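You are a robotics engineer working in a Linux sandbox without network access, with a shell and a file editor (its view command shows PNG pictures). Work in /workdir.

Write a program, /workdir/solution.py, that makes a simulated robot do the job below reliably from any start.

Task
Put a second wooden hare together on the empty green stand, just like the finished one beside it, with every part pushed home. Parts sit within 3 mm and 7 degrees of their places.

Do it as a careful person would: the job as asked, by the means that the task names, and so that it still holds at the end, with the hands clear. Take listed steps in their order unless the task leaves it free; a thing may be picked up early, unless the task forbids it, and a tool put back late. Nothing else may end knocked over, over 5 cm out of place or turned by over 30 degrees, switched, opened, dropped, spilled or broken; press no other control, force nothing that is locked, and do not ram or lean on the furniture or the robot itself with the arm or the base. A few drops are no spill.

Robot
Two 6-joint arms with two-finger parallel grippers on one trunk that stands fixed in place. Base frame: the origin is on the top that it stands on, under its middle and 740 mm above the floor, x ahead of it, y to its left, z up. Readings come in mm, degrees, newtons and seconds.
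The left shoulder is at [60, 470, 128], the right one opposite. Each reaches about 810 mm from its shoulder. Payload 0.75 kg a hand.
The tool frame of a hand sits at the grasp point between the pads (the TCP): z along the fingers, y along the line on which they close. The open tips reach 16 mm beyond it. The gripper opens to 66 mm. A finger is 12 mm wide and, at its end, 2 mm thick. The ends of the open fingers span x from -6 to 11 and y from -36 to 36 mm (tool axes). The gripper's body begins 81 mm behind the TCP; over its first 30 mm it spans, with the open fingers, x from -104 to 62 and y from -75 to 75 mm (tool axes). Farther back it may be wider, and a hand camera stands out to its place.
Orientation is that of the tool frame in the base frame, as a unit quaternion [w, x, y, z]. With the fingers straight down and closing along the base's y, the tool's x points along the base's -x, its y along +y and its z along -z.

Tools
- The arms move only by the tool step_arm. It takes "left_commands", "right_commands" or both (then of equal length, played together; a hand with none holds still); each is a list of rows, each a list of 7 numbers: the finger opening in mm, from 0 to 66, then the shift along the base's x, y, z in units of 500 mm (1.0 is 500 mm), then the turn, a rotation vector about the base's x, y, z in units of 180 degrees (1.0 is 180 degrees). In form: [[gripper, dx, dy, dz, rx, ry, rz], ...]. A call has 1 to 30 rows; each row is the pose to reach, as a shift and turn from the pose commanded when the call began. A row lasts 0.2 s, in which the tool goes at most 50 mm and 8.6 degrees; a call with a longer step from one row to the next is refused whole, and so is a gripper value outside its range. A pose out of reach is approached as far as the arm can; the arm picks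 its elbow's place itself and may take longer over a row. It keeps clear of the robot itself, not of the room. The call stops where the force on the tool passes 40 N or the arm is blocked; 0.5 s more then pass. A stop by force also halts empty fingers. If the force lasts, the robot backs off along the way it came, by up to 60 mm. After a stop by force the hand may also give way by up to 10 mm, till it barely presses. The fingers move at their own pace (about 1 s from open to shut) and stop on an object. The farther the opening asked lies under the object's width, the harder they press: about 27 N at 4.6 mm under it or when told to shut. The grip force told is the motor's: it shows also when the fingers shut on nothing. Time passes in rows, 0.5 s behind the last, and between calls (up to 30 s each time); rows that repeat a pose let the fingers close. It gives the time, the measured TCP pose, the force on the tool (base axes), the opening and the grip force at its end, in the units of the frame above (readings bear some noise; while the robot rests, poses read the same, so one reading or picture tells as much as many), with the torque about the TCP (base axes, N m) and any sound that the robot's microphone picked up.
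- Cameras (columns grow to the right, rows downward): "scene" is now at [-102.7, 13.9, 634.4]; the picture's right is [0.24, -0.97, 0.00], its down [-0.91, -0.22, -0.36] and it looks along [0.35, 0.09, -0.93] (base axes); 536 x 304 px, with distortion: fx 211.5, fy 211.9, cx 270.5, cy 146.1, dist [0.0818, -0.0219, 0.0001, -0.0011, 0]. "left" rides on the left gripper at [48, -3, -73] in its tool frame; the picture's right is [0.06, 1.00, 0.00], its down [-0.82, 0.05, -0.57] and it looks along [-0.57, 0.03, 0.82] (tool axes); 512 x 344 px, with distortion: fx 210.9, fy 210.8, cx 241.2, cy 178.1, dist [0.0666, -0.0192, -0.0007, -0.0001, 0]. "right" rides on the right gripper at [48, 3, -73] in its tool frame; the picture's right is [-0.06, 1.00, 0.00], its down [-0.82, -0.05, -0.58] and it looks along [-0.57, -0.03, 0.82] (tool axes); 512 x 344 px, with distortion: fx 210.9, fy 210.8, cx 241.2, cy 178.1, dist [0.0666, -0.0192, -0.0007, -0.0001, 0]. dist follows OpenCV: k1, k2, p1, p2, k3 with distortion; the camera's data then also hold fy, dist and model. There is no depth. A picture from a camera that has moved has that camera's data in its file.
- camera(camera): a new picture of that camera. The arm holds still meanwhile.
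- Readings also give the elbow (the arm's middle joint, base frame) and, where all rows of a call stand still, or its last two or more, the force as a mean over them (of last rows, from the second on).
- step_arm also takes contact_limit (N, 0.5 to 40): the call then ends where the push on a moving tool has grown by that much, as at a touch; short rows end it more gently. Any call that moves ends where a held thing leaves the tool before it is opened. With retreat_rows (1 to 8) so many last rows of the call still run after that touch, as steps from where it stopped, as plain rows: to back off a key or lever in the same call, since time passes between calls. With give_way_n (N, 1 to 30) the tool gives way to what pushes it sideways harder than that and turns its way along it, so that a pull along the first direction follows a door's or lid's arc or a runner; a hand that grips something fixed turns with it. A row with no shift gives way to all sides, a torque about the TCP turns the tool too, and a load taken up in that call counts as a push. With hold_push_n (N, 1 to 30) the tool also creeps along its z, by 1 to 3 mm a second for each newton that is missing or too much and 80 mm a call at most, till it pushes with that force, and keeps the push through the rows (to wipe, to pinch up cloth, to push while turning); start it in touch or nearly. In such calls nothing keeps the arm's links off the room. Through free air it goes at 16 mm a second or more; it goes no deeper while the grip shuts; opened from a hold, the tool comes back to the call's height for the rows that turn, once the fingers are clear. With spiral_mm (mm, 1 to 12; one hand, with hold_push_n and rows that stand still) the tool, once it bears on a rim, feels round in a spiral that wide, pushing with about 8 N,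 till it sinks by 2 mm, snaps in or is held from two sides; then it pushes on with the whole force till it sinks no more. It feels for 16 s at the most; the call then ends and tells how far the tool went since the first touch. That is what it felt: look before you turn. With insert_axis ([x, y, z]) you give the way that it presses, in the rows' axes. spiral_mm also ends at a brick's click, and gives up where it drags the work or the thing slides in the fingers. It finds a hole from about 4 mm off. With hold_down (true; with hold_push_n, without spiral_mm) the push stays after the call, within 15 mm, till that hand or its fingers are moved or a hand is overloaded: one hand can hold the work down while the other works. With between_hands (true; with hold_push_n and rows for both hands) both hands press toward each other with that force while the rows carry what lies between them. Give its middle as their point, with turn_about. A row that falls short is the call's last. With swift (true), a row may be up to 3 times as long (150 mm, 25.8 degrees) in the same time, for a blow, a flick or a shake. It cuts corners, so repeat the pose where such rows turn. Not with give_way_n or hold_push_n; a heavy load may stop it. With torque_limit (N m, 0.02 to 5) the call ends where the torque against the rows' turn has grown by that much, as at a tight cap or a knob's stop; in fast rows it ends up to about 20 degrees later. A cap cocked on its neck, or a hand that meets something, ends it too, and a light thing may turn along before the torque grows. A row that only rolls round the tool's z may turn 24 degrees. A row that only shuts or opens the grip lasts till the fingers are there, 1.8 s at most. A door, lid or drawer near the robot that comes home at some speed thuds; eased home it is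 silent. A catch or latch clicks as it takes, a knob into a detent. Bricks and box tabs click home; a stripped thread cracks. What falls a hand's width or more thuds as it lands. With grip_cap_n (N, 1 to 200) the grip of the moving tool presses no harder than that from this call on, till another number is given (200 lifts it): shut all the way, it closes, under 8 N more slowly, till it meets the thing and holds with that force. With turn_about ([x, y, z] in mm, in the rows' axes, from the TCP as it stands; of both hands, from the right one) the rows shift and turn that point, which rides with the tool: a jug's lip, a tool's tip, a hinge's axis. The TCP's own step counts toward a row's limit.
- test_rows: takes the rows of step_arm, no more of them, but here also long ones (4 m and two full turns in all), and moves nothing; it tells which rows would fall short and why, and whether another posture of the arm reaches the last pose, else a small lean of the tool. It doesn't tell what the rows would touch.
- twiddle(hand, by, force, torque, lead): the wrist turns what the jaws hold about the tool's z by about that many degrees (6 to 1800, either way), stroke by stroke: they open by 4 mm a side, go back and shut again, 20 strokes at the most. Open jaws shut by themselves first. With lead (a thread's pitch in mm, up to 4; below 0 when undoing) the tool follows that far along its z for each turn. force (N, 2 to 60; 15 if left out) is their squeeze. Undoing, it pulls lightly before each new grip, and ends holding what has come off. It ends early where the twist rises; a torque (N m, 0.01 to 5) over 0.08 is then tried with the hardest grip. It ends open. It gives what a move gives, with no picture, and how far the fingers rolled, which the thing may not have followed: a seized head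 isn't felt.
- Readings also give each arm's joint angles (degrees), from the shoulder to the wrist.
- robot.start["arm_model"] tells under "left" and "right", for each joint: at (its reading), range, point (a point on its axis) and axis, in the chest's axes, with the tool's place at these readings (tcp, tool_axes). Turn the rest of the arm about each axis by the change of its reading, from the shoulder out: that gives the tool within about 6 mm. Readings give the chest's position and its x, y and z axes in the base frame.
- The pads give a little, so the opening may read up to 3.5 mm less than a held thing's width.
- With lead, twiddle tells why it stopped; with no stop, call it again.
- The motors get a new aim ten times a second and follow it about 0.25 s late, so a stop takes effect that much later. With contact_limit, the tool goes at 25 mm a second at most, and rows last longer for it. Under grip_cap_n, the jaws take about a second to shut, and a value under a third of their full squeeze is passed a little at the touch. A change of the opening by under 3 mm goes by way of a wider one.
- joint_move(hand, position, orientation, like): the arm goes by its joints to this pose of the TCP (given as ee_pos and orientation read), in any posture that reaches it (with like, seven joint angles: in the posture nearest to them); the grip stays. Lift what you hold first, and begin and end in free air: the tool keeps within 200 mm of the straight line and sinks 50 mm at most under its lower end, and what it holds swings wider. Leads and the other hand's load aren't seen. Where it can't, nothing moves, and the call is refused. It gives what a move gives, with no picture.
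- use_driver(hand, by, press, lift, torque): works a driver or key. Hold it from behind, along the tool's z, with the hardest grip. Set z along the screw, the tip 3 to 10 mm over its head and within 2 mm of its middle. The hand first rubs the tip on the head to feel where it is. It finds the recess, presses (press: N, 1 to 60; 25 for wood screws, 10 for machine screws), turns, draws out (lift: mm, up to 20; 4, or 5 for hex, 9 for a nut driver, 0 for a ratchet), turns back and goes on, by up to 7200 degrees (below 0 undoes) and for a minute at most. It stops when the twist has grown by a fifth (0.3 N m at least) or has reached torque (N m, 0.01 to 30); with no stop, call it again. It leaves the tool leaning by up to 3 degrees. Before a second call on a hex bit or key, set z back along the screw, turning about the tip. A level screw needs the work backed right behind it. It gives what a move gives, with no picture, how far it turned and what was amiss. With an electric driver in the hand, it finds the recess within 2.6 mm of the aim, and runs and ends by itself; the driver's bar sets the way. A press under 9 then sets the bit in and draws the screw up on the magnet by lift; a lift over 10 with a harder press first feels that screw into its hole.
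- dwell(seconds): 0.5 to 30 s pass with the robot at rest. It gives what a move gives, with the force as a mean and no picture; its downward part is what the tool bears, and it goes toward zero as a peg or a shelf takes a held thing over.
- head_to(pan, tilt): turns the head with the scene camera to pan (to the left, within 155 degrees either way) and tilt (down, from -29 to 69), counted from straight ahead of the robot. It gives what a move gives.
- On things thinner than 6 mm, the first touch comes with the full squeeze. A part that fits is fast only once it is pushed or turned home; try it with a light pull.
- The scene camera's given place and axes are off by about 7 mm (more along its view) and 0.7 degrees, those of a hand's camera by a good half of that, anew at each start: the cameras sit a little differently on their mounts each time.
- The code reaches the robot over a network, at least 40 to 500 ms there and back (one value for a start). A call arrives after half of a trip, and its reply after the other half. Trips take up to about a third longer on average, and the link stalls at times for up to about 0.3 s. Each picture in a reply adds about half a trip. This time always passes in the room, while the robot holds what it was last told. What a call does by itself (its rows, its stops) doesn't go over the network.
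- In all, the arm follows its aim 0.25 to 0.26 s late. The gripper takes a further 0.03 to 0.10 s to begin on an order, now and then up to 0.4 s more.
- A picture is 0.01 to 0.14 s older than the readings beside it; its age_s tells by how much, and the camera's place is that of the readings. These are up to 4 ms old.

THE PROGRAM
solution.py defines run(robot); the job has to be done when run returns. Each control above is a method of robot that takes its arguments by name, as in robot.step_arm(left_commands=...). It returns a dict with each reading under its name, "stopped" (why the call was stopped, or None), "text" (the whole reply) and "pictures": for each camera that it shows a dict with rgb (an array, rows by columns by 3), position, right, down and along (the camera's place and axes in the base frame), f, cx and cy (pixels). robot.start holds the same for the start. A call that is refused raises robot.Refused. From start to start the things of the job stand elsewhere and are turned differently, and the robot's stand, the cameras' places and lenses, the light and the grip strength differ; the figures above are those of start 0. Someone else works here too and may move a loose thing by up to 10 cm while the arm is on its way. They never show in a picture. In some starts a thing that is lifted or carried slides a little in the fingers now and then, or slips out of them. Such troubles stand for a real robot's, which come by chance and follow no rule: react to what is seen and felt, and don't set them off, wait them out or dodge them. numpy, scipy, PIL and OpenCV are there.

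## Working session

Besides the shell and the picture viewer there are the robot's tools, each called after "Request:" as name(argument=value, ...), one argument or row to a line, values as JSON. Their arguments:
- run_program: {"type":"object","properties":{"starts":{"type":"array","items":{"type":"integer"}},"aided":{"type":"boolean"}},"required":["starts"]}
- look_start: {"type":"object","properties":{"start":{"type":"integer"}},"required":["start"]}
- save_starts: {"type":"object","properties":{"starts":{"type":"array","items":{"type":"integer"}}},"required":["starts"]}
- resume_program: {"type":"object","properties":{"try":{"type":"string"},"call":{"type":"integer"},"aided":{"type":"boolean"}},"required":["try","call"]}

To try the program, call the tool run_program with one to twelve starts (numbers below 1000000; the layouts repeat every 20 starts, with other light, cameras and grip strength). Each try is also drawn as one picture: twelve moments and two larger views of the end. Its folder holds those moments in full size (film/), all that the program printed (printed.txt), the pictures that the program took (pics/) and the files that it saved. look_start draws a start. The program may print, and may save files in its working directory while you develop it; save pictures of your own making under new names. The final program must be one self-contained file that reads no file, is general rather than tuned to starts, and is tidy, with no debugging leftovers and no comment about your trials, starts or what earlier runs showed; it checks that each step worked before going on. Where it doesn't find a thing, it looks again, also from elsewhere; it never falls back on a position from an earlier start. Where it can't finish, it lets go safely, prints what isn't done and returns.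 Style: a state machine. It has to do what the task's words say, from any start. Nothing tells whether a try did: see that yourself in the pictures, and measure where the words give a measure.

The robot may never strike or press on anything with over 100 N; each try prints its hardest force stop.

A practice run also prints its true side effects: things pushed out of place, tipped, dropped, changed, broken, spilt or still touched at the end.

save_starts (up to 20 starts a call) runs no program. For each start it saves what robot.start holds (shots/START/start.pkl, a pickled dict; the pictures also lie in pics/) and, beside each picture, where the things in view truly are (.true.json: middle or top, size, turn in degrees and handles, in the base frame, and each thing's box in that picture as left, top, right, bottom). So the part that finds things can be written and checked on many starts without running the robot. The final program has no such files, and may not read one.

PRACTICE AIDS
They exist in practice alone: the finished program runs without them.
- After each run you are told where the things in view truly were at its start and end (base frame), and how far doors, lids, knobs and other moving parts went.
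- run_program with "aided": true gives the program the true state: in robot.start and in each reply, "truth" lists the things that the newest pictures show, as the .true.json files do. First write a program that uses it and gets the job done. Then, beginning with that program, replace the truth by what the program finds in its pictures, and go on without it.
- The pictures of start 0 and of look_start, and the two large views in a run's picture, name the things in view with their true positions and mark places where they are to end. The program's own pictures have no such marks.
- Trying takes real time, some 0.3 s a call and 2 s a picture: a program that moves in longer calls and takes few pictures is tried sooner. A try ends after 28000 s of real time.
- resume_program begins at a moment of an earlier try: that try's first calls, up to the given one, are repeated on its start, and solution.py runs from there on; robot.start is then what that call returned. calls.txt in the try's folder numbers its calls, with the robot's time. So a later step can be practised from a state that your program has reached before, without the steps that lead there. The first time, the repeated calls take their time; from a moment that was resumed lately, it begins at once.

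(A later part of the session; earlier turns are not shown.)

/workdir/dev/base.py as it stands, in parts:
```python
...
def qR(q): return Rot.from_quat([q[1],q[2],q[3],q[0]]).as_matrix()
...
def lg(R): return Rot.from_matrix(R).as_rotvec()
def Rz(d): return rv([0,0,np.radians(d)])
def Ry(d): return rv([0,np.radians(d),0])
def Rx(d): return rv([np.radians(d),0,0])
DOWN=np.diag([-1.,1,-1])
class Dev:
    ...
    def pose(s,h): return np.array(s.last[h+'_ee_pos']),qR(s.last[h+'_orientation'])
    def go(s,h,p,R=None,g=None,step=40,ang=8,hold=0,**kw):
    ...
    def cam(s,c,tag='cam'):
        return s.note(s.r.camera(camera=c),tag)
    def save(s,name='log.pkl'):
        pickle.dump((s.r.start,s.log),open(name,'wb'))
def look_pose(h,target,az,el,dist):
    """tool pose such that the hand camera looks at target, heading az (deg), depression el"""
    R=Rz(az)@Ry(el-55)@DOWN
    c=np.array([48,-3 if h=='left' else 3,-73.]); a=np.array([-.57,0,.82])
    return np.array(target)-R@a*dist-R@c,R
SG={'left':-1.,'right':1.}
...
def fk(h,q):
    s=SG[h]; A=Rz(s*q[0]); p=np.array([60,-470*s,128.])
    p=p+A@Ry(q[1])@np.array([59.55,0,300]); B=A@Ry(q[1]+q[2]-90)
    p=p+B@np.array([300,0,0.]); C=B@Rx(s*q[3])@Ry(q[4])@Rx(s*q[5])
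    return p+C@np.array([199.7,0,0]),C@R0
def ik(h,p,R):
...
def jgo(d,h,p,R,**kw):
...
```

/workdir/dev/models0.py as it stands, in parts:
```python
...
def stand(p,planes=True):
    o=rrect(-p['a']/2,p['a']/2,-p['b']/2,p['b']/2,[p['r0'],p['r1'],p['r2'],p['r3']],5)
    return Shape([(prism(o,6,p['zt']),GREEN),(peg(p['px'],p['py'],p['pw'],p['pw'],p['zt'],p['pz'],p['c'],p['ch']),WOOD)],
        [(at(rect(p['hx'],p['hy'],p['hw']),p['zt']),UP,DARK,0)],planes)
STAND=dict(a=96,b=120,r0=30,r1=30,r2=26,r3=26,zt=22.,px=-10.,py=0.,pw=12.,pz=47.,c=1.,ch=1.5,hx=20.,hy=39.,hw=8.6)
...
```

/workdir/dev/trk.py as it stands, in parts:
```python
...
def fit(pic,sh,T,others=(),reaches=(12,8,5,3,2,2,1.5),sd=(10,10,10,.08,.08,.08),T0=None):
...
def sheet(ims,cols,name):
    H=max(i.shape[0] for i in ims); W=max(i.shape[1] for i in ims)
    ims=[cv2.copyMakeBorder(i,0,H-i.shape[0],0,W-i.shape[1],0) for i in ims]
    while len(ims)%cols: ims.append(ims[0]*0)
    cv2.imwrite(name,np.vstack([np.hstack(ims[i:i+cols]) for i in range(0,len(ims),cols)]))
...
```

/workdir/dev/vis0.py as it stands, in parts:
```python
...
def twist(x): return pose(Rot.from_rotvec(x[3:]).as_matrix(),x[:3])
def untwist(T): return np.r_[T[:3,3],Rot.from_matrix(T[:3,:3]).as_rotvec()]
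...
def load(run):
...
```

Request:
run_program(
  starts=[0,2,8,12],
  aided=true,
)

```text
start 0: the program ran to its end; ended at 132 s after 170 calls; force stops 0; side effects: none; picture: runs/006_start0/film.png
truly, at the start (base frame, mm): hare feet middle [100.0, 60.0, 11.0], turned 13.0 degrees; hare body middle [369.0, -247.0, 27.0], turned 89.0 degrees; hare arm middle [113.0, -40.0, 26.0], turned 74.0 degrees; hare arm middle [213.0, 148.0, 26.0], turned 124.0 degrees; bow collar middle [116.0, -276.0, 10.0], turned -102.0 degrees; hare head middle [304.0, 40.0, 20.0], turned -70.0 degrees; hare ear middle [150.0, 128.0, 39.0], turned 90.0 degrees; hare ear middle [150.0, 180.0, 39.0], turned 90.0 degrees; peg egg middle [336.0, -156.0, 22.0], turned -92.0 degrees; hare stand middle [190.0, 20.0, 27.0], turned 90.0 degrees; project board middle [195.0, 20.0, 10.0], turned 90.0 degrees; finished wooden hare middle [190.0, 282.0, 98.0], turned 90.0 degrees
truly, at the end (base frame, mm): hare feet middle [100.0, 60.0, 11.0], turned 13.0 degrees; hare body middle [369.0, -247.0, 27.0], turned 89.0 degrees; hare arm middle [113.0, -40.0, 26.0], turned 74.0 degrees; hare arm middle [213.0, 148.0, 26.0], turned 124.0 degrees; bow collar middle [116.0, -276.0, 10.0], turned -102.0 degrees; hare head middle [304.0, 40.0, 20.0], turned -70.0 degrees; hare ear middle [150.0, 128.0, 39.0], turned 90.0 degrees; hare ear middle [150.0, 180.0, 39.0], turned 90.0 degrees; peg egg middle [336.0, -156.0, 22.0], turned -92.0 degrees; finished wooden hare middle [190.0, 282.0, 98.0], turned 90.0 degrees; hare stand middle [190.0, 20.0, 27.0], turned 90.0 degrees; project board middle [195.0, 20.0, 10.0], turned 90.0 degrees

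start 2: the program ran to its end; ended at 154 s after 170 calls; force stops 0; side effects: none; picture: runs/006_start2/film.png
truly, at the start (base frame, mm): hare feet middle [305.0, -138.0, 11.0], turned -40.0 degrees; hare body middle [330.0, -293.0, 48.0], turned -154.0 degrees; hare arm middle [397.0, -69.0, 20.0], turned -87.0 degrees; hare arm middle [168.0, 138.0, 26.0], turned -34.0 degrees; bow collar middle [402.0, -116.0, 4.0], turned -178.0 degrees; hare head middle [208.0, -265.0, 23.0], turned -45.0 degrees; hare ear middle [200.0, 128.0, 39.0], turned 90.0 degrees; hare ear middle [200.0, 180.0, 39.0], turned 90.0 degrees; peg egg middle [104.0, 173.0, 22.0], turned 16.0 degrees; finished wooden hare middle [240.0, 282.0, 98.0], turned 90.0 degrees; hare stand middle [240.0, 20.0, 27.0], turned 90.0 degrees; project board middle [245.0, 20.0, 10.0], turned 90.0 degrees
truly, at the end (base frame, mm): hare feet middle [305.0, -138.0, 11.0], turned -40.0 degrees; hare body middle [330.0, -293.0, 48.0], turned -154.0 degrees; hare arm middle [397.0, -69.0, 20.0], turned -87.0 degrees; hare arm middle [168.0, 138.0, 26.0], turned -34.0 degrees; bow collar middle [402.0, -116.0, 4.0], turned -178.0 degrees; hare head middle [208.0, -265.0, 23.0], turned -45.0 degrees; hare ear middle [200.0, 128.0, 39.0], turned 90.0 degrees; hare ear middle [200.0, 180.0, 39.0], turned 90.0 degrees; peg egg middle [104.0, 173.0, 22.0], turned 16.0 degrees; finished wooden hare middle [240.0, 282.0, 98.0], turned 90.0 degrees; hare stand middle [240.0, 20.0, 27.0], turned 90.0 degrees; project board middle [245.0, 20.0, 10.0], turned 90.0 degrees

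start 8: the program ran to its end; ended at 132 s after 170 calls; force stops 0; side effects: none; picture: runs/006_start8/film.png
truly, at the start (base frame, mm): hare feet middle [344.0, -173.0, 5.0], turned 44.0 degrees; hare body middle [224.0, -112.0, 48.0], turned -63.0 degrees; hare arm middle [63.0, -20.0, 9.0], turned 100.0 degrees; hare arm middle [335.0, 4.0, 20.0], turned 110.0 degrees; bow collar middle [155.0, -315.0, 9.0], turned -79.0 degrees; hare head middle [317.0, -303.0, 17.0], turned -35.0 degrees; hare ear middle [150.0, 128.0, 39.0], turned 90.0 degrees; hare ear middle [150.0, 180.0, 39.0], turned 90.0 degrees; peg egg middle [65.0, 82.0, 22.0], turned -168.0 degrees; hare stand middle [190.0, 20.0, 27.0], turned 90.0 degrees; project board middle [195.0, 20.0, 10.0], turned 90.0 degrees; finished wooden hare middle [190.0, 282.0, 98.0], turned 90.0 degrees
truly, at the end (base frame, mm): hare feet middle [344.0, -173.0, 5.0], turned 44.0 degrees; hare body middle [224.0, -112.0, 48.0], turned -63.0 degrees; hare arm middle [63.0, -20.0, 9.0], turned 100.0 degrees; hare arm middle [335.0, 4.0, 20.0], turned 110.0 degrees; bow collar middle [155.0, -315.0, 9.0], turned -79.0 degrees; hare head middle [317.0, -303.0, 17.0], turned -35.0 degrees; hare ear middle [150.0, 128.0, 39.0], turned 90.0 degrees; hare ear middle [150.0, 180.0, 39.0], turned 90.0 degrees; peg egg middle [65.0, 82.0, 22.0], turned -168.0 degrees; finished wooden hare middle [190.0, 282.0, 98.0], turned 90.0 degrees; hare stand middle [190.0, 20.0, 27.0], turned 90.0 degrees; project board middle [195.0, 20.0, 10.0], turned 90.0 degrees

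start 12: the program ran to its end; ended at 167 s after 170 calls; force stops 0; side effects: none; picture: runs/006_start12/film.png
truly, at the start (base frame, mm): hare feet middle [347.0, -73.0, 5.0], turned 158.0 degrees; hare body middle [33.0, -202.0, 28.0], turned -82.0 degrees; hare arm middle [189.0, -245.0, 26.0], turned 66.0 degrees; hare arm middle [268.0, 153.0, 26.0], turned -130.0 degrees; bow collar middle [256.0, -154.0, 10.0], turned -133.0 degrees; hare head middle [123.0, -76.0, 23.0], turned 12.0 degrees; hare ear middle [150.0, 178.0, 39.0], turned 90.0 degrees; hare ear middle [150.0, 230.0, 39.0], turned 90.0 degrees; peg egg middle [275.0, 10.0, 28.0], turned 43.0 degrees; hare stand middle [190.0, 70.0, 27.0], turned 90.0 degrees; project board middle [195.0, 70.0, 10.0], turned 90.0 degrees; finished wooden hare middle [190.0, 332.0, 98.0], turned 90.0 degrees
truly, at the end (base frame, mm): hare feet middle [347.0, -73.0, 5.0], turned 158.0 degrees; hare body middle [33.0, -202.0, 28.0], turned -82.0 degrees; hare arm middle [189.0, -245.0, 26.0], turned 66.0 degrees; hare arm middle [268.0, 153.0, 26.0], turned -130.0 degrees; bow collar middle [256.0, -154.0, 10.0], turned -133.0 degrees; hare head middle [123.0, -76.0, 23.0], turned 12.0 degrees; hare ear middle [150.0, 178.0, 39.0], turned 90.0 degrees; hare ear middle [150.0, 230.0, 39.0], turned 90.0 degrees; peg egg middle [275.0, 10.0, 28.0], turned 43.0 degrees; finished wooden hare middle [190.0, 332.0, 98.0], turned 90.0 degrees; hare stand middle [190.0, 70.0, 27.0], turned 90.0 degrees; project board middle [195.0, 70.0, 10.0], turned 90.0 degrees
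```

```bash
cd /workdir; ls runs; cat runs/00[6-9]*/printed.txt | head
```

```text
002_start1
003_start0
004_start0
005_start0
006_start0
006_start12
006_start2
006_start8
```

```bash
cd /workdir/dev; cat > an3.py <<'EOF'
from models0 import *
from base import *
import pickle,sys
STAND.update(zt=22,pz=47,hw=8.5,r2=24,r3=24,pw=12,c=.8)
sh=stand(STAND); D={}
for run in ['006_start0','006_start2','006_start8','006_start12']:
    st,P=load(run); S=np.array([t for t in st['truth'] if t['name']=='hare stand'][0]['centre']); S[2]=0; out=[]
    for p in P:
        if p.tag=='fingers': continue
        T=inv(p.T)@pose(None,S); best=(None,-1)
        for d in ([0,0,0],[8,0,0],[-8,0,0],[0,8,0],[0,-8,0],[0,0,-10]):
            T1,s,f=fit(p,sh,pose(None,d)@T,reaches=(24,16,12,8,5,3,2),sd=(15,15,15,.08,.08,.08))
            if s>best[1]: best=(T1,s)
            if s>.5: break
        T1,s,f=fit(p,sh,best[0],reaches=(3,2,1.5,1.5))
        h=p.hand; Tc=pose(None,S)@inv(T1); Tr=pose(qR(p.read[h+'_orientation']),p.read[h+'_ee_pos'])
        out.append(dict(h=h,tag=p.tag,s=s,Tc=Tc,Tread=p.T,Tr=Tr,q=np.array(p.read[h+'_joint angles'])[[0,1,3,4,5,6]],cmd=p.cmd[h],F=p.read[h+'_force'],H=f['H'],T1=T1))
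    D[run]=out
    print(run,np.round([o['s'] for o in out if o['tag']=='pose'],2))
pickle.dump(D,open('an3.pkl','wb'))
np.set_printoptions(suppress=True,linewidth=200)
for run in ['006_start0','006_start2']:
    for o in D[run]:
        if o['tag']=='step' and o['h']=='left':
            Tt=o['Tc']@inv(o['Tread'])@o['Tr']; p,R=o['cmd']; R0_=Rz(-90)@DOWN
            print(p.round(0),np.degrees(lg(R@R0_.T)).round(0),'read-cmd',(o['Tr'][:3,3]-p).round(1),np.degrees(lg(o['Tr'][:3,:3]@R.T)).round(1),'true-read',(Tt[:3,3]-o['Tr'][:3,3]).round(1),np.degrees(lg(Tt[:3,:3]@o['Tr'][:3,:3].T)).round(1),'dq',(o['q']-ik('left',p,R)).round(1)) if run=='006_start0' or len(sys.argv)>1 else None
EOF
time python3 an3.py
```

```text
006_start0 [0.67 0.55 0.64 0.62 0.61 0.59 0.68 0.68 0.67 0.7  0.68 0.68 0.69 0.66
 0.69 0.62 0.56 0.49 0.6  0.52 0.58 0.42 0.51 0.57 0.57 0.57 0.59 0.55
 0.64 0.51 0.67 0.57]
006_start2 [0.41 0.42 0.4  0.52 0.43 0.51 0.39 0.43 0.56 0.54 0.58 0.48 0.49 0.46
 0.49 0.52 0.51 0.55 0.54 0.53 0.53 0.55 0.52 0.55 0.51 0.68 0.55 0.49
 0.65 0.65 0.53 0.62]
006_start8 [0.66 0.61 0.58 0.62 0.63 0.65 0.67 0.64 0.61 0.63 0.68 0.62 0.62 0.61
 0.56 0.57 0.51 0.44 0.58 0.52 0.66 0.53 0.62 0.62 0.66 0.64 0.61 0.61
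 0.54 0.54 0.6  0.53]
006_start12 [0.49 0.52 0.48 0.53 0.52 0.51 0.36 0.51 0.49 0.54 0.5  0.45 0.55 0.45
 0.55 0.49 0.67 0.67 0.57 0.58 0.55 0.55 0.6  0.64 0.59 0.63 0.62 0.72
 0.67 0.68 0.57 0.52]
[190.  20.  80.] [0. 0. 0.] read-cmd [0.2 1.3 6.6] [-0.1  1.1  0.1] true-read [ 2.  -1.7 -8.2] [ 1.3  0.3 -0.9] dq [-0.5 -0.5 -0.6  1.1  1.3 -0.8]
[192.  20.  80.] [-0. -0.  0.] read-cmd [-2.   2.   4.7] [ 0.2  1.1 -0. ] true-read [ 2.  -1.6 -8.2] [ 1.3  0.3 -0.9] dq [-0.3 -0.5 -0.2  1.1  1.1 -0.7]
[194.  20.  80.] [0. 0. 0.] read-cmd [-2.1  2.4  4.6] [ 0.1  1.2 -0. ] true-read [ 2.2 -1.9 -8.1] [ 1.5  0.3 -0.9] dq [-0.3 -0.5 -0.1  1.1  1.1 -0.6]
[196.  20.  80.] [0. 0. 0.] read-cmd [-2.4  3.   3. ] [ 0.3  1.1 -0. ] true-read [ 1.8 -1.8 -8.3] [ 1.4  0.2 -0.9] dq [-0.3 -0.5  0.1  1.1  1.  -0.7]
[198.  20.  80.] [0. 0. 0.] read-cmd [-2.   3.6  2.5] [ 0.4  1.2 -0. ] true-read [ 1.9 -1.3 -8.2] [ 1.3  0.2 -0.9] dq [-0.4 -0.4  0.3  1.1  0.9 -0.7]
[196.  20.  80.] [0. 0. 0.] read-cmd [0.1 3.5 2.5] [ 0.4  1.2 -0. ] true-read [ 1.9 -1.4 -8.2] [ 1.3  0.2 -0.9] dq [-0.6 -0.3  0.   1.1  1.  -0.9]
[194.  20.  80.] [0. 0. 0.] read-cmd [1.  3.3 2.1] [ 0.4  1.4 -0. ] true-read [ 2.1 -1.7 -8.1] [ 1.4  0.2 -1. ] dq [-0.7 -0.2 -0.2  1.1  1.1 -1. ]
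[192.  20.  80.] [0. 0. 0.] read-cmd [0.4 2.6 1.9] [ 0.4  1.4 -0.2] true-read [ 2.  -1.6 -8.1] [ 1.4  0.2 -0.9] dq [-0.6 -0.1 -0.3  1.1  1.1 -1.1]
[190.  20.  80.] [0. 0. 0.] read-cmd [0.5 2.1 1.9] [ 0.4  1.4 -0.2] true-read [ 2.  -1.6 -8.2] [ 1.4  0.3 -0.9] dq [-0.6  0.  -0.4  1.1  1.2 -1.1]
[190.  22.  80.] [0. 0. 0.] read-cmd [ 0.   1.8 -0.6] [ 0.6  1.3 -0.1] true-read [ 2.1 -1.7 -8.2] [ 1.4  0.3 -0.9] dq [-0.5  0.4 -0.5  1.1  1.2 -1. ]
[190.  24.  80.] [0. 0. 0.] read-cmd [-0.6  2.2 -3.5] [ 1.1  1.4 -0.2] true-read [ 2.  -1.8 -8.3] [ 1.4  0.3 -0.9] dq [-0.4  0.7 -0.5  1.1  1.2 -0.9]
[190.  26.  80.] [0. 0. 0.] read-cmd [-1.3  2.5 -6.4] [ 1.4  1.5 -0.2] true-read [ 2.1 -1.5 -8.4] [ 1.4  0.3 -0.9] dq [-0.4  1.1 -0.5  1.1  1.2 -0.9]
[190.  28.  80.] [0. 0. 0.] read-cmd [-1.8  2.2 -6.9] [ 1.5  1.6 -0.1] true-read [ 2.3 -1.6 -8.3] [ 1.4  0.4 -0.9] dq [-0.3  1.2 -0.5  1.1  1.2 -0.8]
[190.  26.  80.] [0. 0. 0.] read-cmd [-1.8  4.3 -6.8] [ 1.5  1.6 -0. ] true-read [ 2.3 -1.5 -8.3] [ 1.4  0.4 -0.9] dq [-0.4  0.8  0.1  1.1  1.  -0.9]
[190.  24.  80.] [0. 0. 0.] read-cmd [-1.6  6.  -5.9] [ 1.4  1.5 -0. ] true-read [ 2.1 -1.4 -8.4] [ 1.4  0.4 -0.9] dq [-0.4  0.4  0.5  1.1  1.  -0.9]
[190.  22.  80.] [0. 0. 0.] read-cmd [-0.9  4.7 -2. ] [ 0.8  1.5 -0. ] true-read [ 2.  -1.6 -8.4] [ 1.4  0.2 -0.9] dq [-0.5  0.1  0.4  1.1  0.8 -1. ]
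[190.  20.  80.] [0. 0. 0.] read-cmd [-0.3  5.3 -0.3] [ 0.6  1.3 -0. ] true-read [ 2.  -1.4 -8.2] [ 1.5  0.4 -0.9] dq [-0.6 -0.3  0.6  1.1  0.8 -1. ]
[190.  20.  82.] [0. 0. 0.] read-cmd [-0.3  4.8 -0.4] [ 0.6  1.3 -0.2] true-read [ 2.  -1.7 -8. ] [ 1.4  0.3 -1. ] dq [-0.6 -0.2  0.4  1.1  0.8 -1. ]
[190.  20.  84.] [0. 0. 0.] read-cmd [ 0.   4.4 -0.2] [ 0.7  1.4 -0. ] true-read [ 2.1 -1.9 -8.1] [ 1.4  0.3 -0.9] dq [-0.6 -0.   0.2  1.1  1.  -1. ]
[190.  20.  86.] [0. 0. 0.] read-cmd [-0.1  4.7 -1.9] [ 0.9  1.4 -0.2] true-read [ 2.  -1.9 -8.1] [ 1.4  0.3 -0.9] dq [-0.6  0.1  0.3  1.1  0.8 -1. ]
[190.  20.  88.] [0. 0. 0.] read-cmd [-0.6  5.7 -3.9] [ 1.1  1.5 -0.2] true-read [ 1.7 -1.5 -8.1] [ 1.4  0.2 -0.9] dq [-0.6  0.2  0.5  1.1  0.9 -1. ]
[190.  20.  86.] [0. 0. 0.] read-cmd [-0.6  5.5 -1.7] [ 1.1  1.5 -0.2] true-read [ 1.7 -1.7 -8.1] [ 1.5  0.2 -0.9] dq [-0.6  0.1  0.3  1.1  1.2 -1. ]
[190.  20.  84.] [0. 0. 0.] read-cmd [-0.4  4.8  0.5] [ 0.9  1.4 -0.2] true-read [ 1.8 -1.9 -8.3] [ 1.5  0.3 -0.9] dq [-0.6 -0.  -0.   1.1  1.3 -1. ]
[190.  20.  82.] [0. 0. 0.] read-cmd [0.1 3.4 2.3] [ 0.5  1.3 -0. ] true-read [ 1.9 -1.8 -8.4] [ 1.4  0.3 -0.9] dq [-0.6 -0.2 -0.2  1.1  1.3 -1. ]
[190.  20.  80.] [0. 0. 0.] read-cmd [0.4 2.3 4.1] [ 0.2  1.2 -0. ] true-read [ 2.1 -1.7 -8.3] [ 1.3  0.3 -0.9] dq [-0.6 -0.3 -0.3  1.1  1.3 -1. ]
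[190.  20.  80.] [ 0. -0.  1.] read-cmd [0.5 1.8 3.7] [ 0.1  1.2 -0.1] true-read [ 2.  -1.8 -8.1] [ 1.4  0.3 -1. ] dq [-0.6 -0.3 -0.3  1.1  1.  -1.1]
[190.  20.  80.] [ 0. -0.  2.] read-cmd [0.3 1.9 3.5] [ 0.1  1.2 -0.2] true-read [ 2.2 -1.6 -8.5] [ 1.4  0.3 -0.9] dq [-0.6 -0.3 -0.2  1.1  1.  -1.2]
[190.  20.  80.] [ 0. -0.  3.] read-cmd [0.2 1.7 2.8] [-0.   1.1 -0. ] true-read [ 2.6 -1.9 -8.4] [ 1.4  0.4 -0.9] dq [-0.6 -0.3 -0.1  1.1  0.8 -0.9]
[190.  20.  80.] [ 0. -0.  2.] read-cmd [0.1 1.9 2.7] [0.1 1.2 0.4] true-read [ 2.3 -1.6 -8.3] [ 1.4  0.3 -0.9] dq [-0.6 -0.3 -0.1  1.1  0.9 -0.6]
[190.  20.  80.] [0. 0. 1.] read-cmd [0.  2.1 2.5] [0.1 1.2 0.5] true-read [ 2.3 -1.8 -8.4] [ 1.4  0.2 -0.9] dq [-0.6 -0.3 -0.1  1.1  0.9 -0.4]
[190.  20.  80.] [-0.  0. -0.] read-cmd [0.1 2.8 2.5] [0.3 1.1 0.5] true-read [ 2.1 -1.6 -8.2] [ 1.4  0.3 -0.9] dq [-0.6 -0.3 -0.1  1.1  1.1 -0.4]
[190.  20.  80.] [ 1.  0. -0.] read-cmd [-0.8  5.   1.8] [0.3 1.5 0.2] true-read [ 1.8 -1.6 -8.2] [ 1.4  0.2 -1. ] dq [-0.7 -0.5  0.5  1.4  0.7 -0.9]
[190.  20.  80.] [ 2.  0. -0.] read-cmd [-0.1  4.5  1.9] [0.4 1.4 0.3] true-read [ 2.  -1.3 -8.4] [ 1.4  0.3 -0.9] dq [-0.6 -0.5  0.4  1.3  0.9 -0.8]
[190.  20.  80.] [ 3.  0. -0.] read-cmd [0.3 4.7 1.7] [0.2 1.3 0.3] true-read [ 1.9 -1.2 -8.4] [ 1.4  0.3 -1. ] dq [-0.6 -0.6  0.6  1.1  0.5 -0.8]
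[190.  20.  80.] [ 2.  0. -0.] read-cmd [1.  1.7 1.7] [0.5 1.  0.3] true-read [ 2.1 -1.3 -8.6] [ 1.4  0.3 -0.9] dq [-0.5  0.1 -0.5  0.9  1.2 -0.6]
[190.  20.  80.] [ 1.  0. -0.] read-cmd [-0.7  1.8 -3.4] [1.  1.4 0.3] true-read [ 2.1 -1.6 -8.2] [ 1.4  0.3 -1. ] dq [-0.4  0.8 -0.6  1.1  1.2 -0.5]
[190.  20.  80.] [-0. -0. -0.] read-cmd [-0.8  2.6 -6.7] [1.7 1.4 0.3] true-read [ 2.1 -1.3 -8.5] [ 1.4  0.4 -1. ] dq [-0.3  1.2 -0.6  0.8  1.5 -0.3]
real	0m45.141s
user	0m42.854s
sys	0m2.269s
```

```bash
cd /workdir/dev; cat > an3b.py <<'EOF'
from models0 import *
from base import *
import pickle
from scipy.optimize import least_squares
np.set_printoptions(suppress=True,linewidth=200)
D=pickle.load(open('an3.pkl','rb'))
def frames(h,q):
    s=SG[h]; A=Rz(s*q[0]); p1=np.array([60,-470*s,128.]); p2=p1+A@Ry(q[1])@np.array([59.55,0,300]); B=A@Ry(q[1]+q[2]-90)
    p3=p2+B@[300,0,0.]; B2=B@Rx(s*q[3]); C=B2@Ry(q[4])@Rx(s*q[5]); p4=p3+C@[199.7,0,0]
    return [p1,p1,p2,p3,p3,p3,p4],[np.array([0,0,s]),A[:,1],A[:,1],s*B[:,0],B2[:,1],s*C[:,0]]
def torq(h,q):
    p,ax=frames(h,q); m=[(1,(p[1]*.3+p[2]*.7),.8),(2,(p[2]+p[3])/2,.7),(5,p[3]*.6+p[6]*.4,.9)]
    return np.array([sum(np.dot(ax[j],np.cross(c-p[j],[0,0,-9.81e-3*w])) for k,c,w in m if k>=j) for j in range(6)])
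def model(h,o,x,mode):
    q=ik(h,o['Tr'][:3,3],o['Tr'][:3,:3]); M=inv(o['Tr'])@o['Tread']
    dq=x[:6].copy()
    if mode>=1: t=torq(h,q); dq[1:5]+=x[12:16]*t[1:5]
    if mode>=2: dq[1:5]+=x[16:20]*np.tanh(t[1:5]/.05)
    p,R=fk(h,q+dq); return pose(R,p)@M@twist(np.r_[x[6:9],np.radians(x[9:12])])
for run in D:
  for h in ('left','right'):
    O=[o for o in D[run] if o['h']==h and o['tag']=='pose' and o['s']>.42]
    def res(x,mode,pr=True):
        r=[]
        for o in O:
            T=model(h,o,x,mode); e=untwist(inv(o['T1'])@inv(T)@o['Tc']@o['T1']); r.append(np.r_[e[:3]+np.cross(e[3:],[0,0,22]),np.degrees(e[3:])*1.5])
        return np.r_[np.ravel(r),x*.1] if pr else np.array(r)/[1,1,1,1.5,1.5,1.5]
    print(run,h,len(O),'raw',res(np.zeros(20),0,False).std(0).round(1),res(np.zeros(20),0,False).mean(0).round(1))
    for mode in (0,1,2):
        x=least_squares(res,np.zeros(20),args=(mode,),loss='soft_l1').x
        print('   ',mode,res(x,mode,False).std(0).round(2),x[:12+4*mode].round(1))
EOF
time python3 an3b.py
```

```text
006_start0 left 16 raw [2.  2.  0.8 0.7 0.3 0.2] [ 0.2  3.5 -9.2  0.9  0.4 -1. ]
    0 [0.22 0.13 0.36 0.5  0.27 0.17] [-0.3  0.2 -0.2  0.3  0.9 -1.   1.1  0.1  8.8  0.4  0.   0.6]
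    1 [0.25 0.12 0.35 0.5  0.25 0.17] [-0.3  0.1 -0.   0.3  0.8 -0.8  1.2  0.5  8.1  0.3 -0.1  0.7  0.  -0.  -0.4 -0.3]
    2 [0.21 0.11 0.36 0.49 0.25 0.17] [-0.3  0.1 -0.   0.3  0.8 -1.   1.   0.6  7.9  0.3  0.1  0.5  0.   0.  -0.9 -0.7  0.1 -0.   0.1  0.1]
006_start0 right 16 raw [3.  4.1 0.9 0.6 0.7 0.2] [ 0.7 -3.1 -1.2 -0.6 -0.3  1.9]
    0 [0.57 0.31 0.68 0.26 0.31 0.11] [-0.3  0.3 -0.   0.1  0.7 -0.3  0.9 -2.1 -1.5 -0.6  1.1 -1.6]
    1 [0.58 0.3  0.66 0.26 0.32 0.12] [-0.3 -0.2 -0.3  0.1  0.6 -0.1  0.8 -2.2 -1.4 -0.6  1.2 -1.7  0.1  0.1  0.1 -0.3]
    2 [0.58 0.3  0.66 0.26 0.32 0.11] [-0.3 -0.1 -0.1  0.1  0.6 -0.1  0.7 -2.2 -1.3 -0.6  1.2 -1.7  0.1  0.1  0.2 -0.3 -0.1 -0.1 -0.  -0. ]
006_start2 left 12 raw [3.6 3.  0.6 1.5 0.8 0.3] [ 1.2 -0.2  6.5  0.1  0.2  3.7]
    0 [0.24 0.21 0.29 0.21 0.44 0.17] [-0.1  0.  -0.3  0.2  0.4  2.8 -1.1  0.5 -5.5 -0.3  0.5 -1. ]
    1 [0.25 0.22 0.29 0.21 0.41 0.19] [-0.1  0.1 -0.6  0.2  0.3  2.8 -1.2  0.7 -6.  -0.3  0.5 -1.1 -0.   0.1 -0.2 -0.3]
    2 [0.23 0.23 0.31 0.19 0.41 0.19] [-0.1  0.1 -0.4  0.1  0.3  2.7 -1.2  0.6 -6.1 -0.3  0.6 -1.1 -0.   0.2  0.1 -0.7  0.1 -0.4 -0.1  0.1]
006_start2 right 16 raw [2.5 4.6 5.1 0.9 0.4 0.5] [-4.1 -5.7  6.2  0.7  3.2 -0.6]
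    0 [0.43 0.37 0.45 0.22 0.39 0.14] [-1.5 -0.7  0.5  3.4  1.2 -0.9 -3.5 -0.3 -1.  -0.4 -0.2 -0.5]
    1 [0.3  0.28 0.31 0.21 0.47 0.12] [-1.5 -1.4 -0.4  3.4  1.3 -1.  -3.4 -0.9  0.1 -0.3 -0.3 -0.4  0.1  0.3  0.7 -0.1]
    2 [0.3  0.29 0.31 0.21 0.47 0.12] [-1.5 -0.7 -0.2  3.4  1.3 -1.  -3.4 -0.9  0.1 -0.3 -0.3 -0.4  0.1  0.3  0.5 -0.1 -0.7 -0.2  0.  -0. ]
006_start8 left 16 raw [3.6 3.3 2.8 0.3 0.5 0.2] [ 6.   4.2  3.6  1.4 -1.8 -0.1]
    0 [0.29 0.38 0.37 0.22 0.25 0.14] [ 0.4  0.9 -1.  -1.9  0.9  1.1 -1.1 -2.3 -7.8 -0.1 -0.2  0.3]
    1 [0.36 0.26 0.3  0.19 0.22 0.11] [ 0.5  1.2 -0.3 -1.9  0.6  1.2 -0.9 -1.1 -9.8 -0.2 -0.3  0.4 -0.  -0.1 -1.1 -0.7]
    2 [0.37 0.25 0.28 0.19 0.23 0.1 ] [ 0.5  0.6 -0.2 -1.9  0.6  1.2 -1.  -1.2 -9.7 -0.2 -0.2  0.4 -0.  -0.1 -0.9 -0.6  0.6 -0.2 -0.  -0. ]
006_start8 right 16 raw [4.2 5.  2.5 1.3 1.6 0.7] [-5.4 -6.3  8.3 -0.2  2.7  1.9]
    0 [0.81 0.37 0.33 0.27 1.37 0.23] [-1.2 -0.7  0.3  2.4  1.6 -1.8  0.4  0.7 -3.4 -0.1  1.1 -1.5]
    1 [0.72 0.37 0.32 0.24 1.39 0.23] [-1.2 -1.1 -0.9  2.4  1.6 -2.   0.6  0.2 -2.2  0.2  1.  -1.3  0.   0.3  1.1  0.3]
    2 [0.68 0.34 0.32 0.24 1.4  0.23] [-1.2 -0.5 -0.3  2.4  1.6 -2.   0.6  0.2 -2.1  0.2  1.  -1.4  0.   0.2  1.4  0.4 -0.5 -0.3 -0.1 -0. ]
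006_start12 left 15 raw [2.6 2.4 0.9 0.3 0.4 0.2] [ 1.2 -2.2  1.9 -0.4 -1.3 -0.2]
    0 [0.34 0.24 0.47 0.25 0.31 0.19] [ 0.5 -0.1  0.2 -0.7 -1.  -0.1  1.2 -2.1 -4.1 -0.2  0.3 -0.4]
    1 [0.33 0.24 0.41 0.22 0.32 0.19] [ 0.6 -0.6 -0.6 -0.7 -1.   0.   1.2 -2.2 -3.9 -0.1  0.3 -0.4  0.1  0.2  0.2 -0.1]
    2 [0.27 0.23 0.43 0.22 0.31 0.19] [ 0.6 -0.3 -0.3 -0.7 -1.   0.3  1.5 -2.2 -4.  -0.1  0.1 -0.1  0.1  0.2 -0.1 -0.2 -0.3 -0.3  0.1  0. ]
006_start12 right 16 raw [2.  2.2 3.1 0.2 0.3 0.3] [-3.6  1.3  2.1  1.   2.2 -1.8]
    0 [0.4  0.32 0.52 0.1  0.13 0.11] [-0.8 -0.4  0.4  2.4 -0.   1.4 -1.3 -2.6  2.4 -0.3  0.6 -0.3]
    1 [0.31 0.31 0.36 0.11 0.12 0.12] [-0.8 -1.1  0.5  2.6 -0.1  0.9 -0.8 -3.   3.3 -0.2  0.2  0.1  0.1  0.   0.6  0.1]
    2 [0.31 0.3  0.36 0.11 0.13 0.12] [-0.8 -0.6  0.3  2.6 -0.1  0.7 -0.7 -3.   3.3 -0.2  0.2  0.2  0.1  0.   0.5  0.1 -0.6  0.3  0.  -0. ]
real	0m49.416s
user	0m49.455s
sys	0m0.068s
```

```bash
cd /workdir/dev; python3 - <<'EOF'
from trk import *
st,P=load('006_start8')
F=[p for p in P if p.tag=='fingers']
print([(p.hand,p.read[p.hand+'_gripper_width']) for p in F])
ims=[]
for p in [F[1],F[5],F[9],F[11]]:
    im=(255*(p.rgb[:,:,::-1]/255.)**.5).astype(np.uint8); im=cv2.resize(im[100:],None,fx=1.75,fy=1.75,interpolation=cv2.INTER_CUBIC); ims.append(im)
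sheet(ims,2,'/workdir/v/a.png')
EOF
```

```text
[('left', 50.1), ('right', 50.1), ('left', 35.0), ('right', 35.0), ('left', 20.0), ('right', 20.0), ('left', 8.1), ('right', 8.1), ('left', 0.0), ('right', 0.0), ('left', 66.0), ('right', 65.7)]
```

View /workdir/v/a.png

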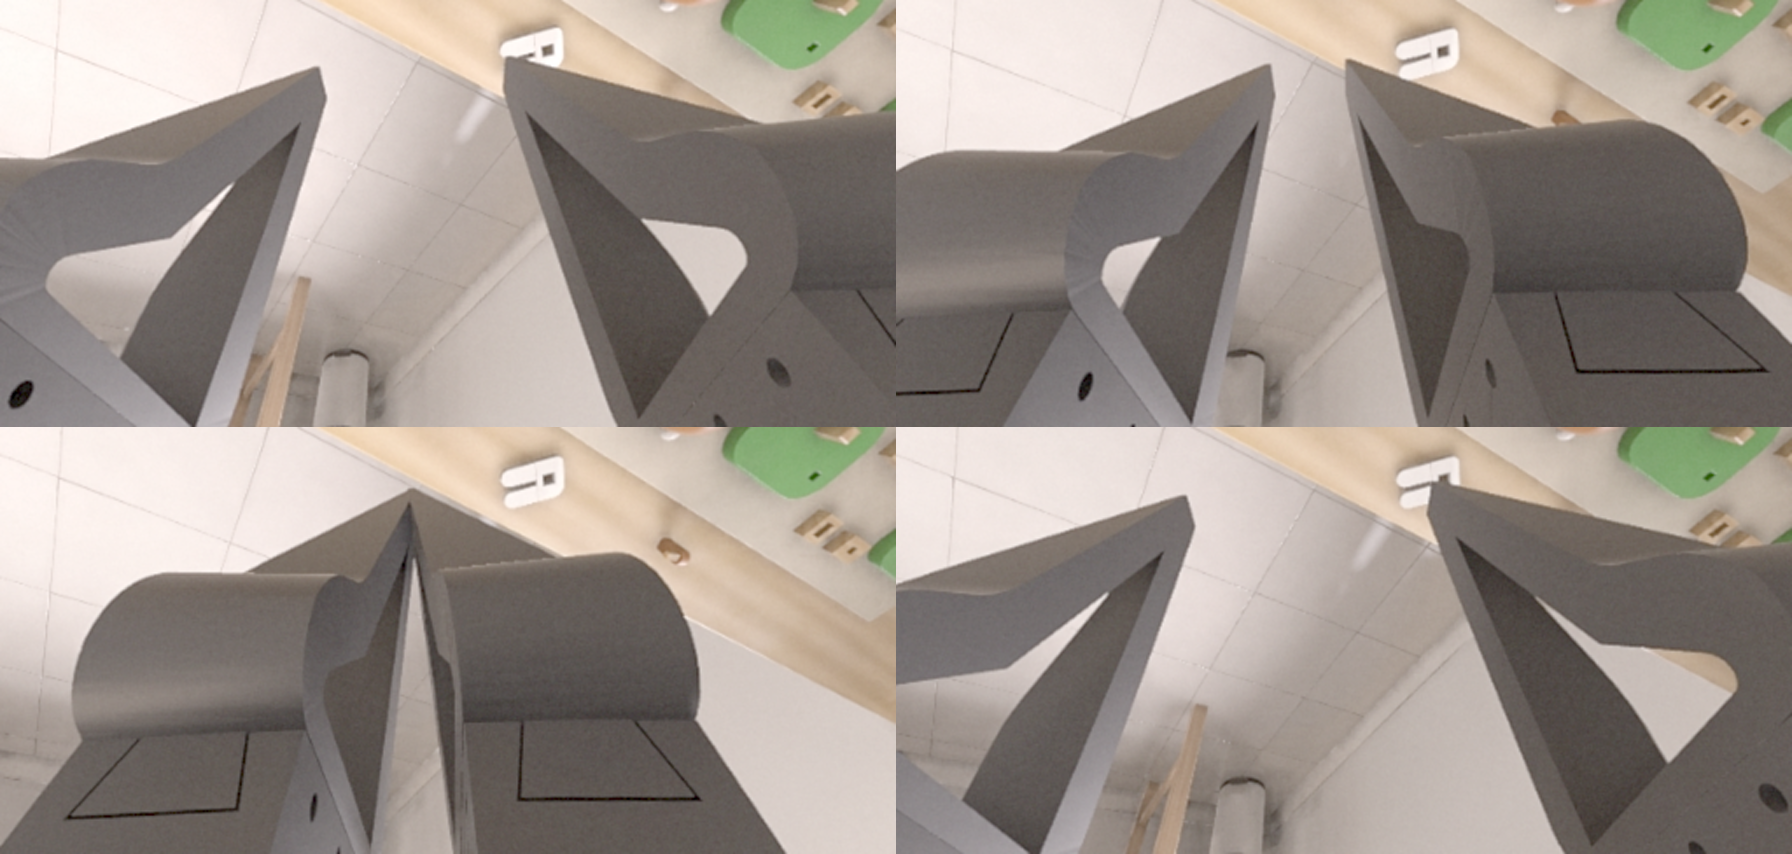

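```bash
cd /workdir; cat > dev/e4.py <<'EOF'
def run(robot):
    d=Dev(robot)
    try: main(d)
    finally: d.save()
def main(d):
    d.go('left',[330,260,260]); d.go('right',[330,-200,260])
    jgo(d,'left',*look_pose('left',(320,-100,215),-90,8,230))
    d.g['right']=40
    for a in (-90,-45,0,45,90,135,180):
        jgo(d,'right',[320,-100,150],Rz(a)@DOWN); d.go('right',*d.cmd['right']); d.cam('left',('far',a))
    jgo(d,'left',*look_pose('left',(320,-100,160),-90,5,170))
    for a in (180,135,90,45,0,-90):
        jgo(d,'right',[320,-100,150],Rz(a)@DOWN); d.go('right',*d.cmd['right']); d.cam('left',('near',a))
    jgo(d,'right',[330,-300,260],DOWN)
    jgo(d,'left',*look_pose('left',(0,0,130),-150,15,300)); d.cam('left','trunk')
    jgo(d,'left',*look_pose('left',(0,0,160),-100,15,260)); d.cam('left','trunk')
    jgo(d,'left',*look_pose('left',(60,-470,100),-120,15,600)); d.cam('left','trunk')
    for x in (140,120,100,80,60):
        for a in (0,90,180):
            jgo(d,'right',[200,-120,200],Rz(a)@DOWN)
            p=d.cmd['right'][0]; e=(np.array([x,0,15])-p)/500
            o=d.r.test_rows(right_commands=[[40,e[0],e[1],e[2],0,0,0]]) if x==140 or 1 else None
            print(x,a,o['text'][:300].replace('\n','|'), list(o.keys()) if x==140 else '')
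EOF
cat dev/base.py dev/e4.py > solution.py
```

```text
(no output)
```

Request:
run_program(
  starts=[8],
  aided=true,
)

```text
start 8: the program ran to its end; ended at 115 s after 84 calls; force stops 0; side effects: none; picture: runs/007_start8/film.png
truly, at the start (base frame, mm): hare feet middle [344.0, -173.0, 5.0], turned 44.0 degrees; hare body middle [224.0, -112.0, 48.0], turned -63.0 degrees; hare arm middle [63.0, -20.0, 9.0], turned 100.0 degrees; hare arm middle [335.0, 4.0, 20.0], turned 110.0 degrees; bow collar middle [155.0, -315.0, 9.0], turned -79.0 degrees; hare head middle [317.0, -303.0, 17.0], turned -35.0 degrees; hare ear middle [150.0, 128.0, 39.0], turned 90.0 degrees; hare ear middle [150.0, 180.0, 39.0], turned 90.0 degrees; peg egg middle [65.0, 82.0, 22.0], turned -168.0 degrees; hare stand middle [190.0, 20.0, 27.0], turned 90.0 degrees; project board middle [195.0, 20.0, 10.0], turned 90.0 degrees; finished wooden hare middle [190.0, 282.0, 98.0], turned 90.0 degrees
truly, at the end (base frame, mm): hare feet middle [344.0, -173.0, 5.0], turned 44.0 degrees; hare body middle [224.0, -112.0, 48.0], turned -63.0 degrees; hare arm middle [63.0, -20.0, 9.0], turned 100.0 degrees; hare arm middle [335.0, 4.0, 20.0], turned 110.0 degrees; bow collar middle [155.0, -315.0, 9.0], turned -79.0 degrees; hare head middle [317.0, -303.0, 17.0], turned -35.0 degrees; hare ear middle [150.0, 128.0, 39.0], turned 90.0 degrees; hare ear middle [150.0, 180.0, 39.0], turned 90.0 degrees; peg egg middle [65.0, 82.0, 22.0], turned -168.0 degrees; hare stand middle [190.0, 20.0, 27.0], turned 90.0 degrees; project board middle [195.0, 20.0, 10.0], turned 90.0 degrees; finished wooden hare middle [190.0, 282.0, 98.0], turned 90.0 degrees
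140 0 every row is in reach ['stopped', 'text', 'every row is in reach', 'truth', 'pictures']
140 90 every row is in reach ['stopped', 'text', 'every row is in reach', 'truth', 'pictures']
140 180 every row is in reach ['stopped', 'text', 'every row is in reach', 'truth', 'pictures']
120 0 every row is in reach 
120 90 every row is in reach 
120 180 every row is in reach 
100 0 every row is in reach 
100 90 every row is in reach 
100 180 right hand would fall short: row 1 (row 1: the arm would meet the robot's body; short by 30.0 mm and 0.0 degrees; no clear posture reaches the last pose from here; it does with the tool turned by [-11.0, 11.0, 0.0] degrees about the base axes) 
80 0 right hand would fall short: row 1 (row 1: the arm would meet the robot's body; short by 5.0 mm and 0.0 degrees; no clear posture reaches the last pose from here; it does with the tool turned by [-11.0, 11.0, 0.0] degrees about the base axes) 
80 90 right hand would fall short: row 1 (row 1: the arm would meet the robot's body; short by 22.0 mm and 0.0 degrees; no clear posture reaches the last pose from here; it does with the tool turned by [0.0, 30.0, 0.0] degrees about the base axes) 
80 180 right hand would fall short: row 1 (row 1: the arm would meet the robot's body; short by 53.0 mm and 0.0 degrees; no clear posture reaches the last pose from here; it does with the tool turned by [0.0, 15.0, 0.0] degrees about the base axes) 
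60 0 right hand would fall short: row 1 (row 1: the arm would meet the robot's body; short by 27.0 mm and 0.0 degrees; no clear posture reaches the last pose from here; it does with the tool turned by [0.0, 15.0, 0.0] degrees about the base axes) 
60 90 right hand would fall short: row 1 (row 1: the arm would meet the robot's body; short by 47.0 mm and 0.0 degrees; no clear posture reaches the last pose from here) 
60 180 right hand would fall short: row 1 (row 1: the arm would meet the robot's body; short by 72.0 mm and 0.0 degrees; no clear posture reaches the last pose from here; it does with the tool turned by [-21.0, 21.0, 0.0] degrees about the base axes)
```

```bash
cd /workdir/dev; cat ../runs/007*/printed.txt | cut -c1-330; python3 - <<'EOF'
from trk import *
st,P=load('007')
ims=[]
for p in [P[i] for i in (0,2,4,9,10,11,13,14,15)]:
    im=(255*(p.rgb[::-1,::-1,::-1]/255.)**.6).astype(np.uint8); im=cv2.resize(im[:300,110:430],None,fx=1.75,fy=1.75,interpolation=cv2.INTER_CUBIC); ims.append(im)
sheet(ims,3,'/workdir/v/a.png')
EOF
```

```text
140 0 every row is in reach ['stopped', 'text', 'every row is in reach', 'truth', 'pictures']
140 90 every row is in reach ['stopped', 'text', 'every row is in reach', 'truth', 'pictures']
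140 180 every row is in reach ['stopped', 'text', 'every row is in reach', 'truth', 'pictures']
120 0 every row is in reach 
120 90 every row is in reach 
120 180 every row is in reach 
100 0 every row is in reach 
100 90 every row is in reach 
100 180 right hand would fall short: row 1 (row 1: the arm would meet the robot's body; short by 30.0 mm and 0.0 degrees; no clear posture reaches the last pose from here; it does with the tool turned by [-11.0, 11.0, 0.0] degrees about the base axes) 
80 0 right hand would fall short: row 1 (row 1: the arm would meet the robot's body; short by 5.0 mm and 0.0 degrees; no clear posture reaches the last pose from here; it does with the tool turned by [-11.0, 11.0, 0.0] degrees about the base axes) 
80 90 right hand would fall short: row 1 (row 1: the arm would meet the robot's body; short by 22.0 mm and 0.0 degrees; no clear posture reaches the last pose from here; it does with the tool turned by [0.0, 30.0, 0.0] degrees about the base axes) 
80 180 right hand would fall short: row 1 (row 1: the arm would meet the robot's body; short by 53.0 mm and 0.0 degrees; no clear posture reaches the last pose from here; it does with the tool turned by [0.0, 15.0, 0.0] degrees about the base axes) 
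60 0 right hand would fall short: row 1 (row 1: the arm would meet the robot's body; short by 27.0 mm and 0.0 degrees; no clear posture reaches the last pose from here; it does with the tool turned by [0.0, 15.0, 0.0] degrees about the base axes) 
60 90 right hand would fall short: row 1 (row 1: the arm would meet the robot's body; short by 47.0 mm and 0.0 degrees; no clear posture reaches the last pose from here) 
60 180 right hand would fall short: row 1 (row 1: the arm would meet the robot's body; short by 72.0 mm and 0.0 degrees; no clear posture reaches the last pose from here; it does with the tool turned by [-21.0, 21.0, 0.0] degrees about the base axes) 
```

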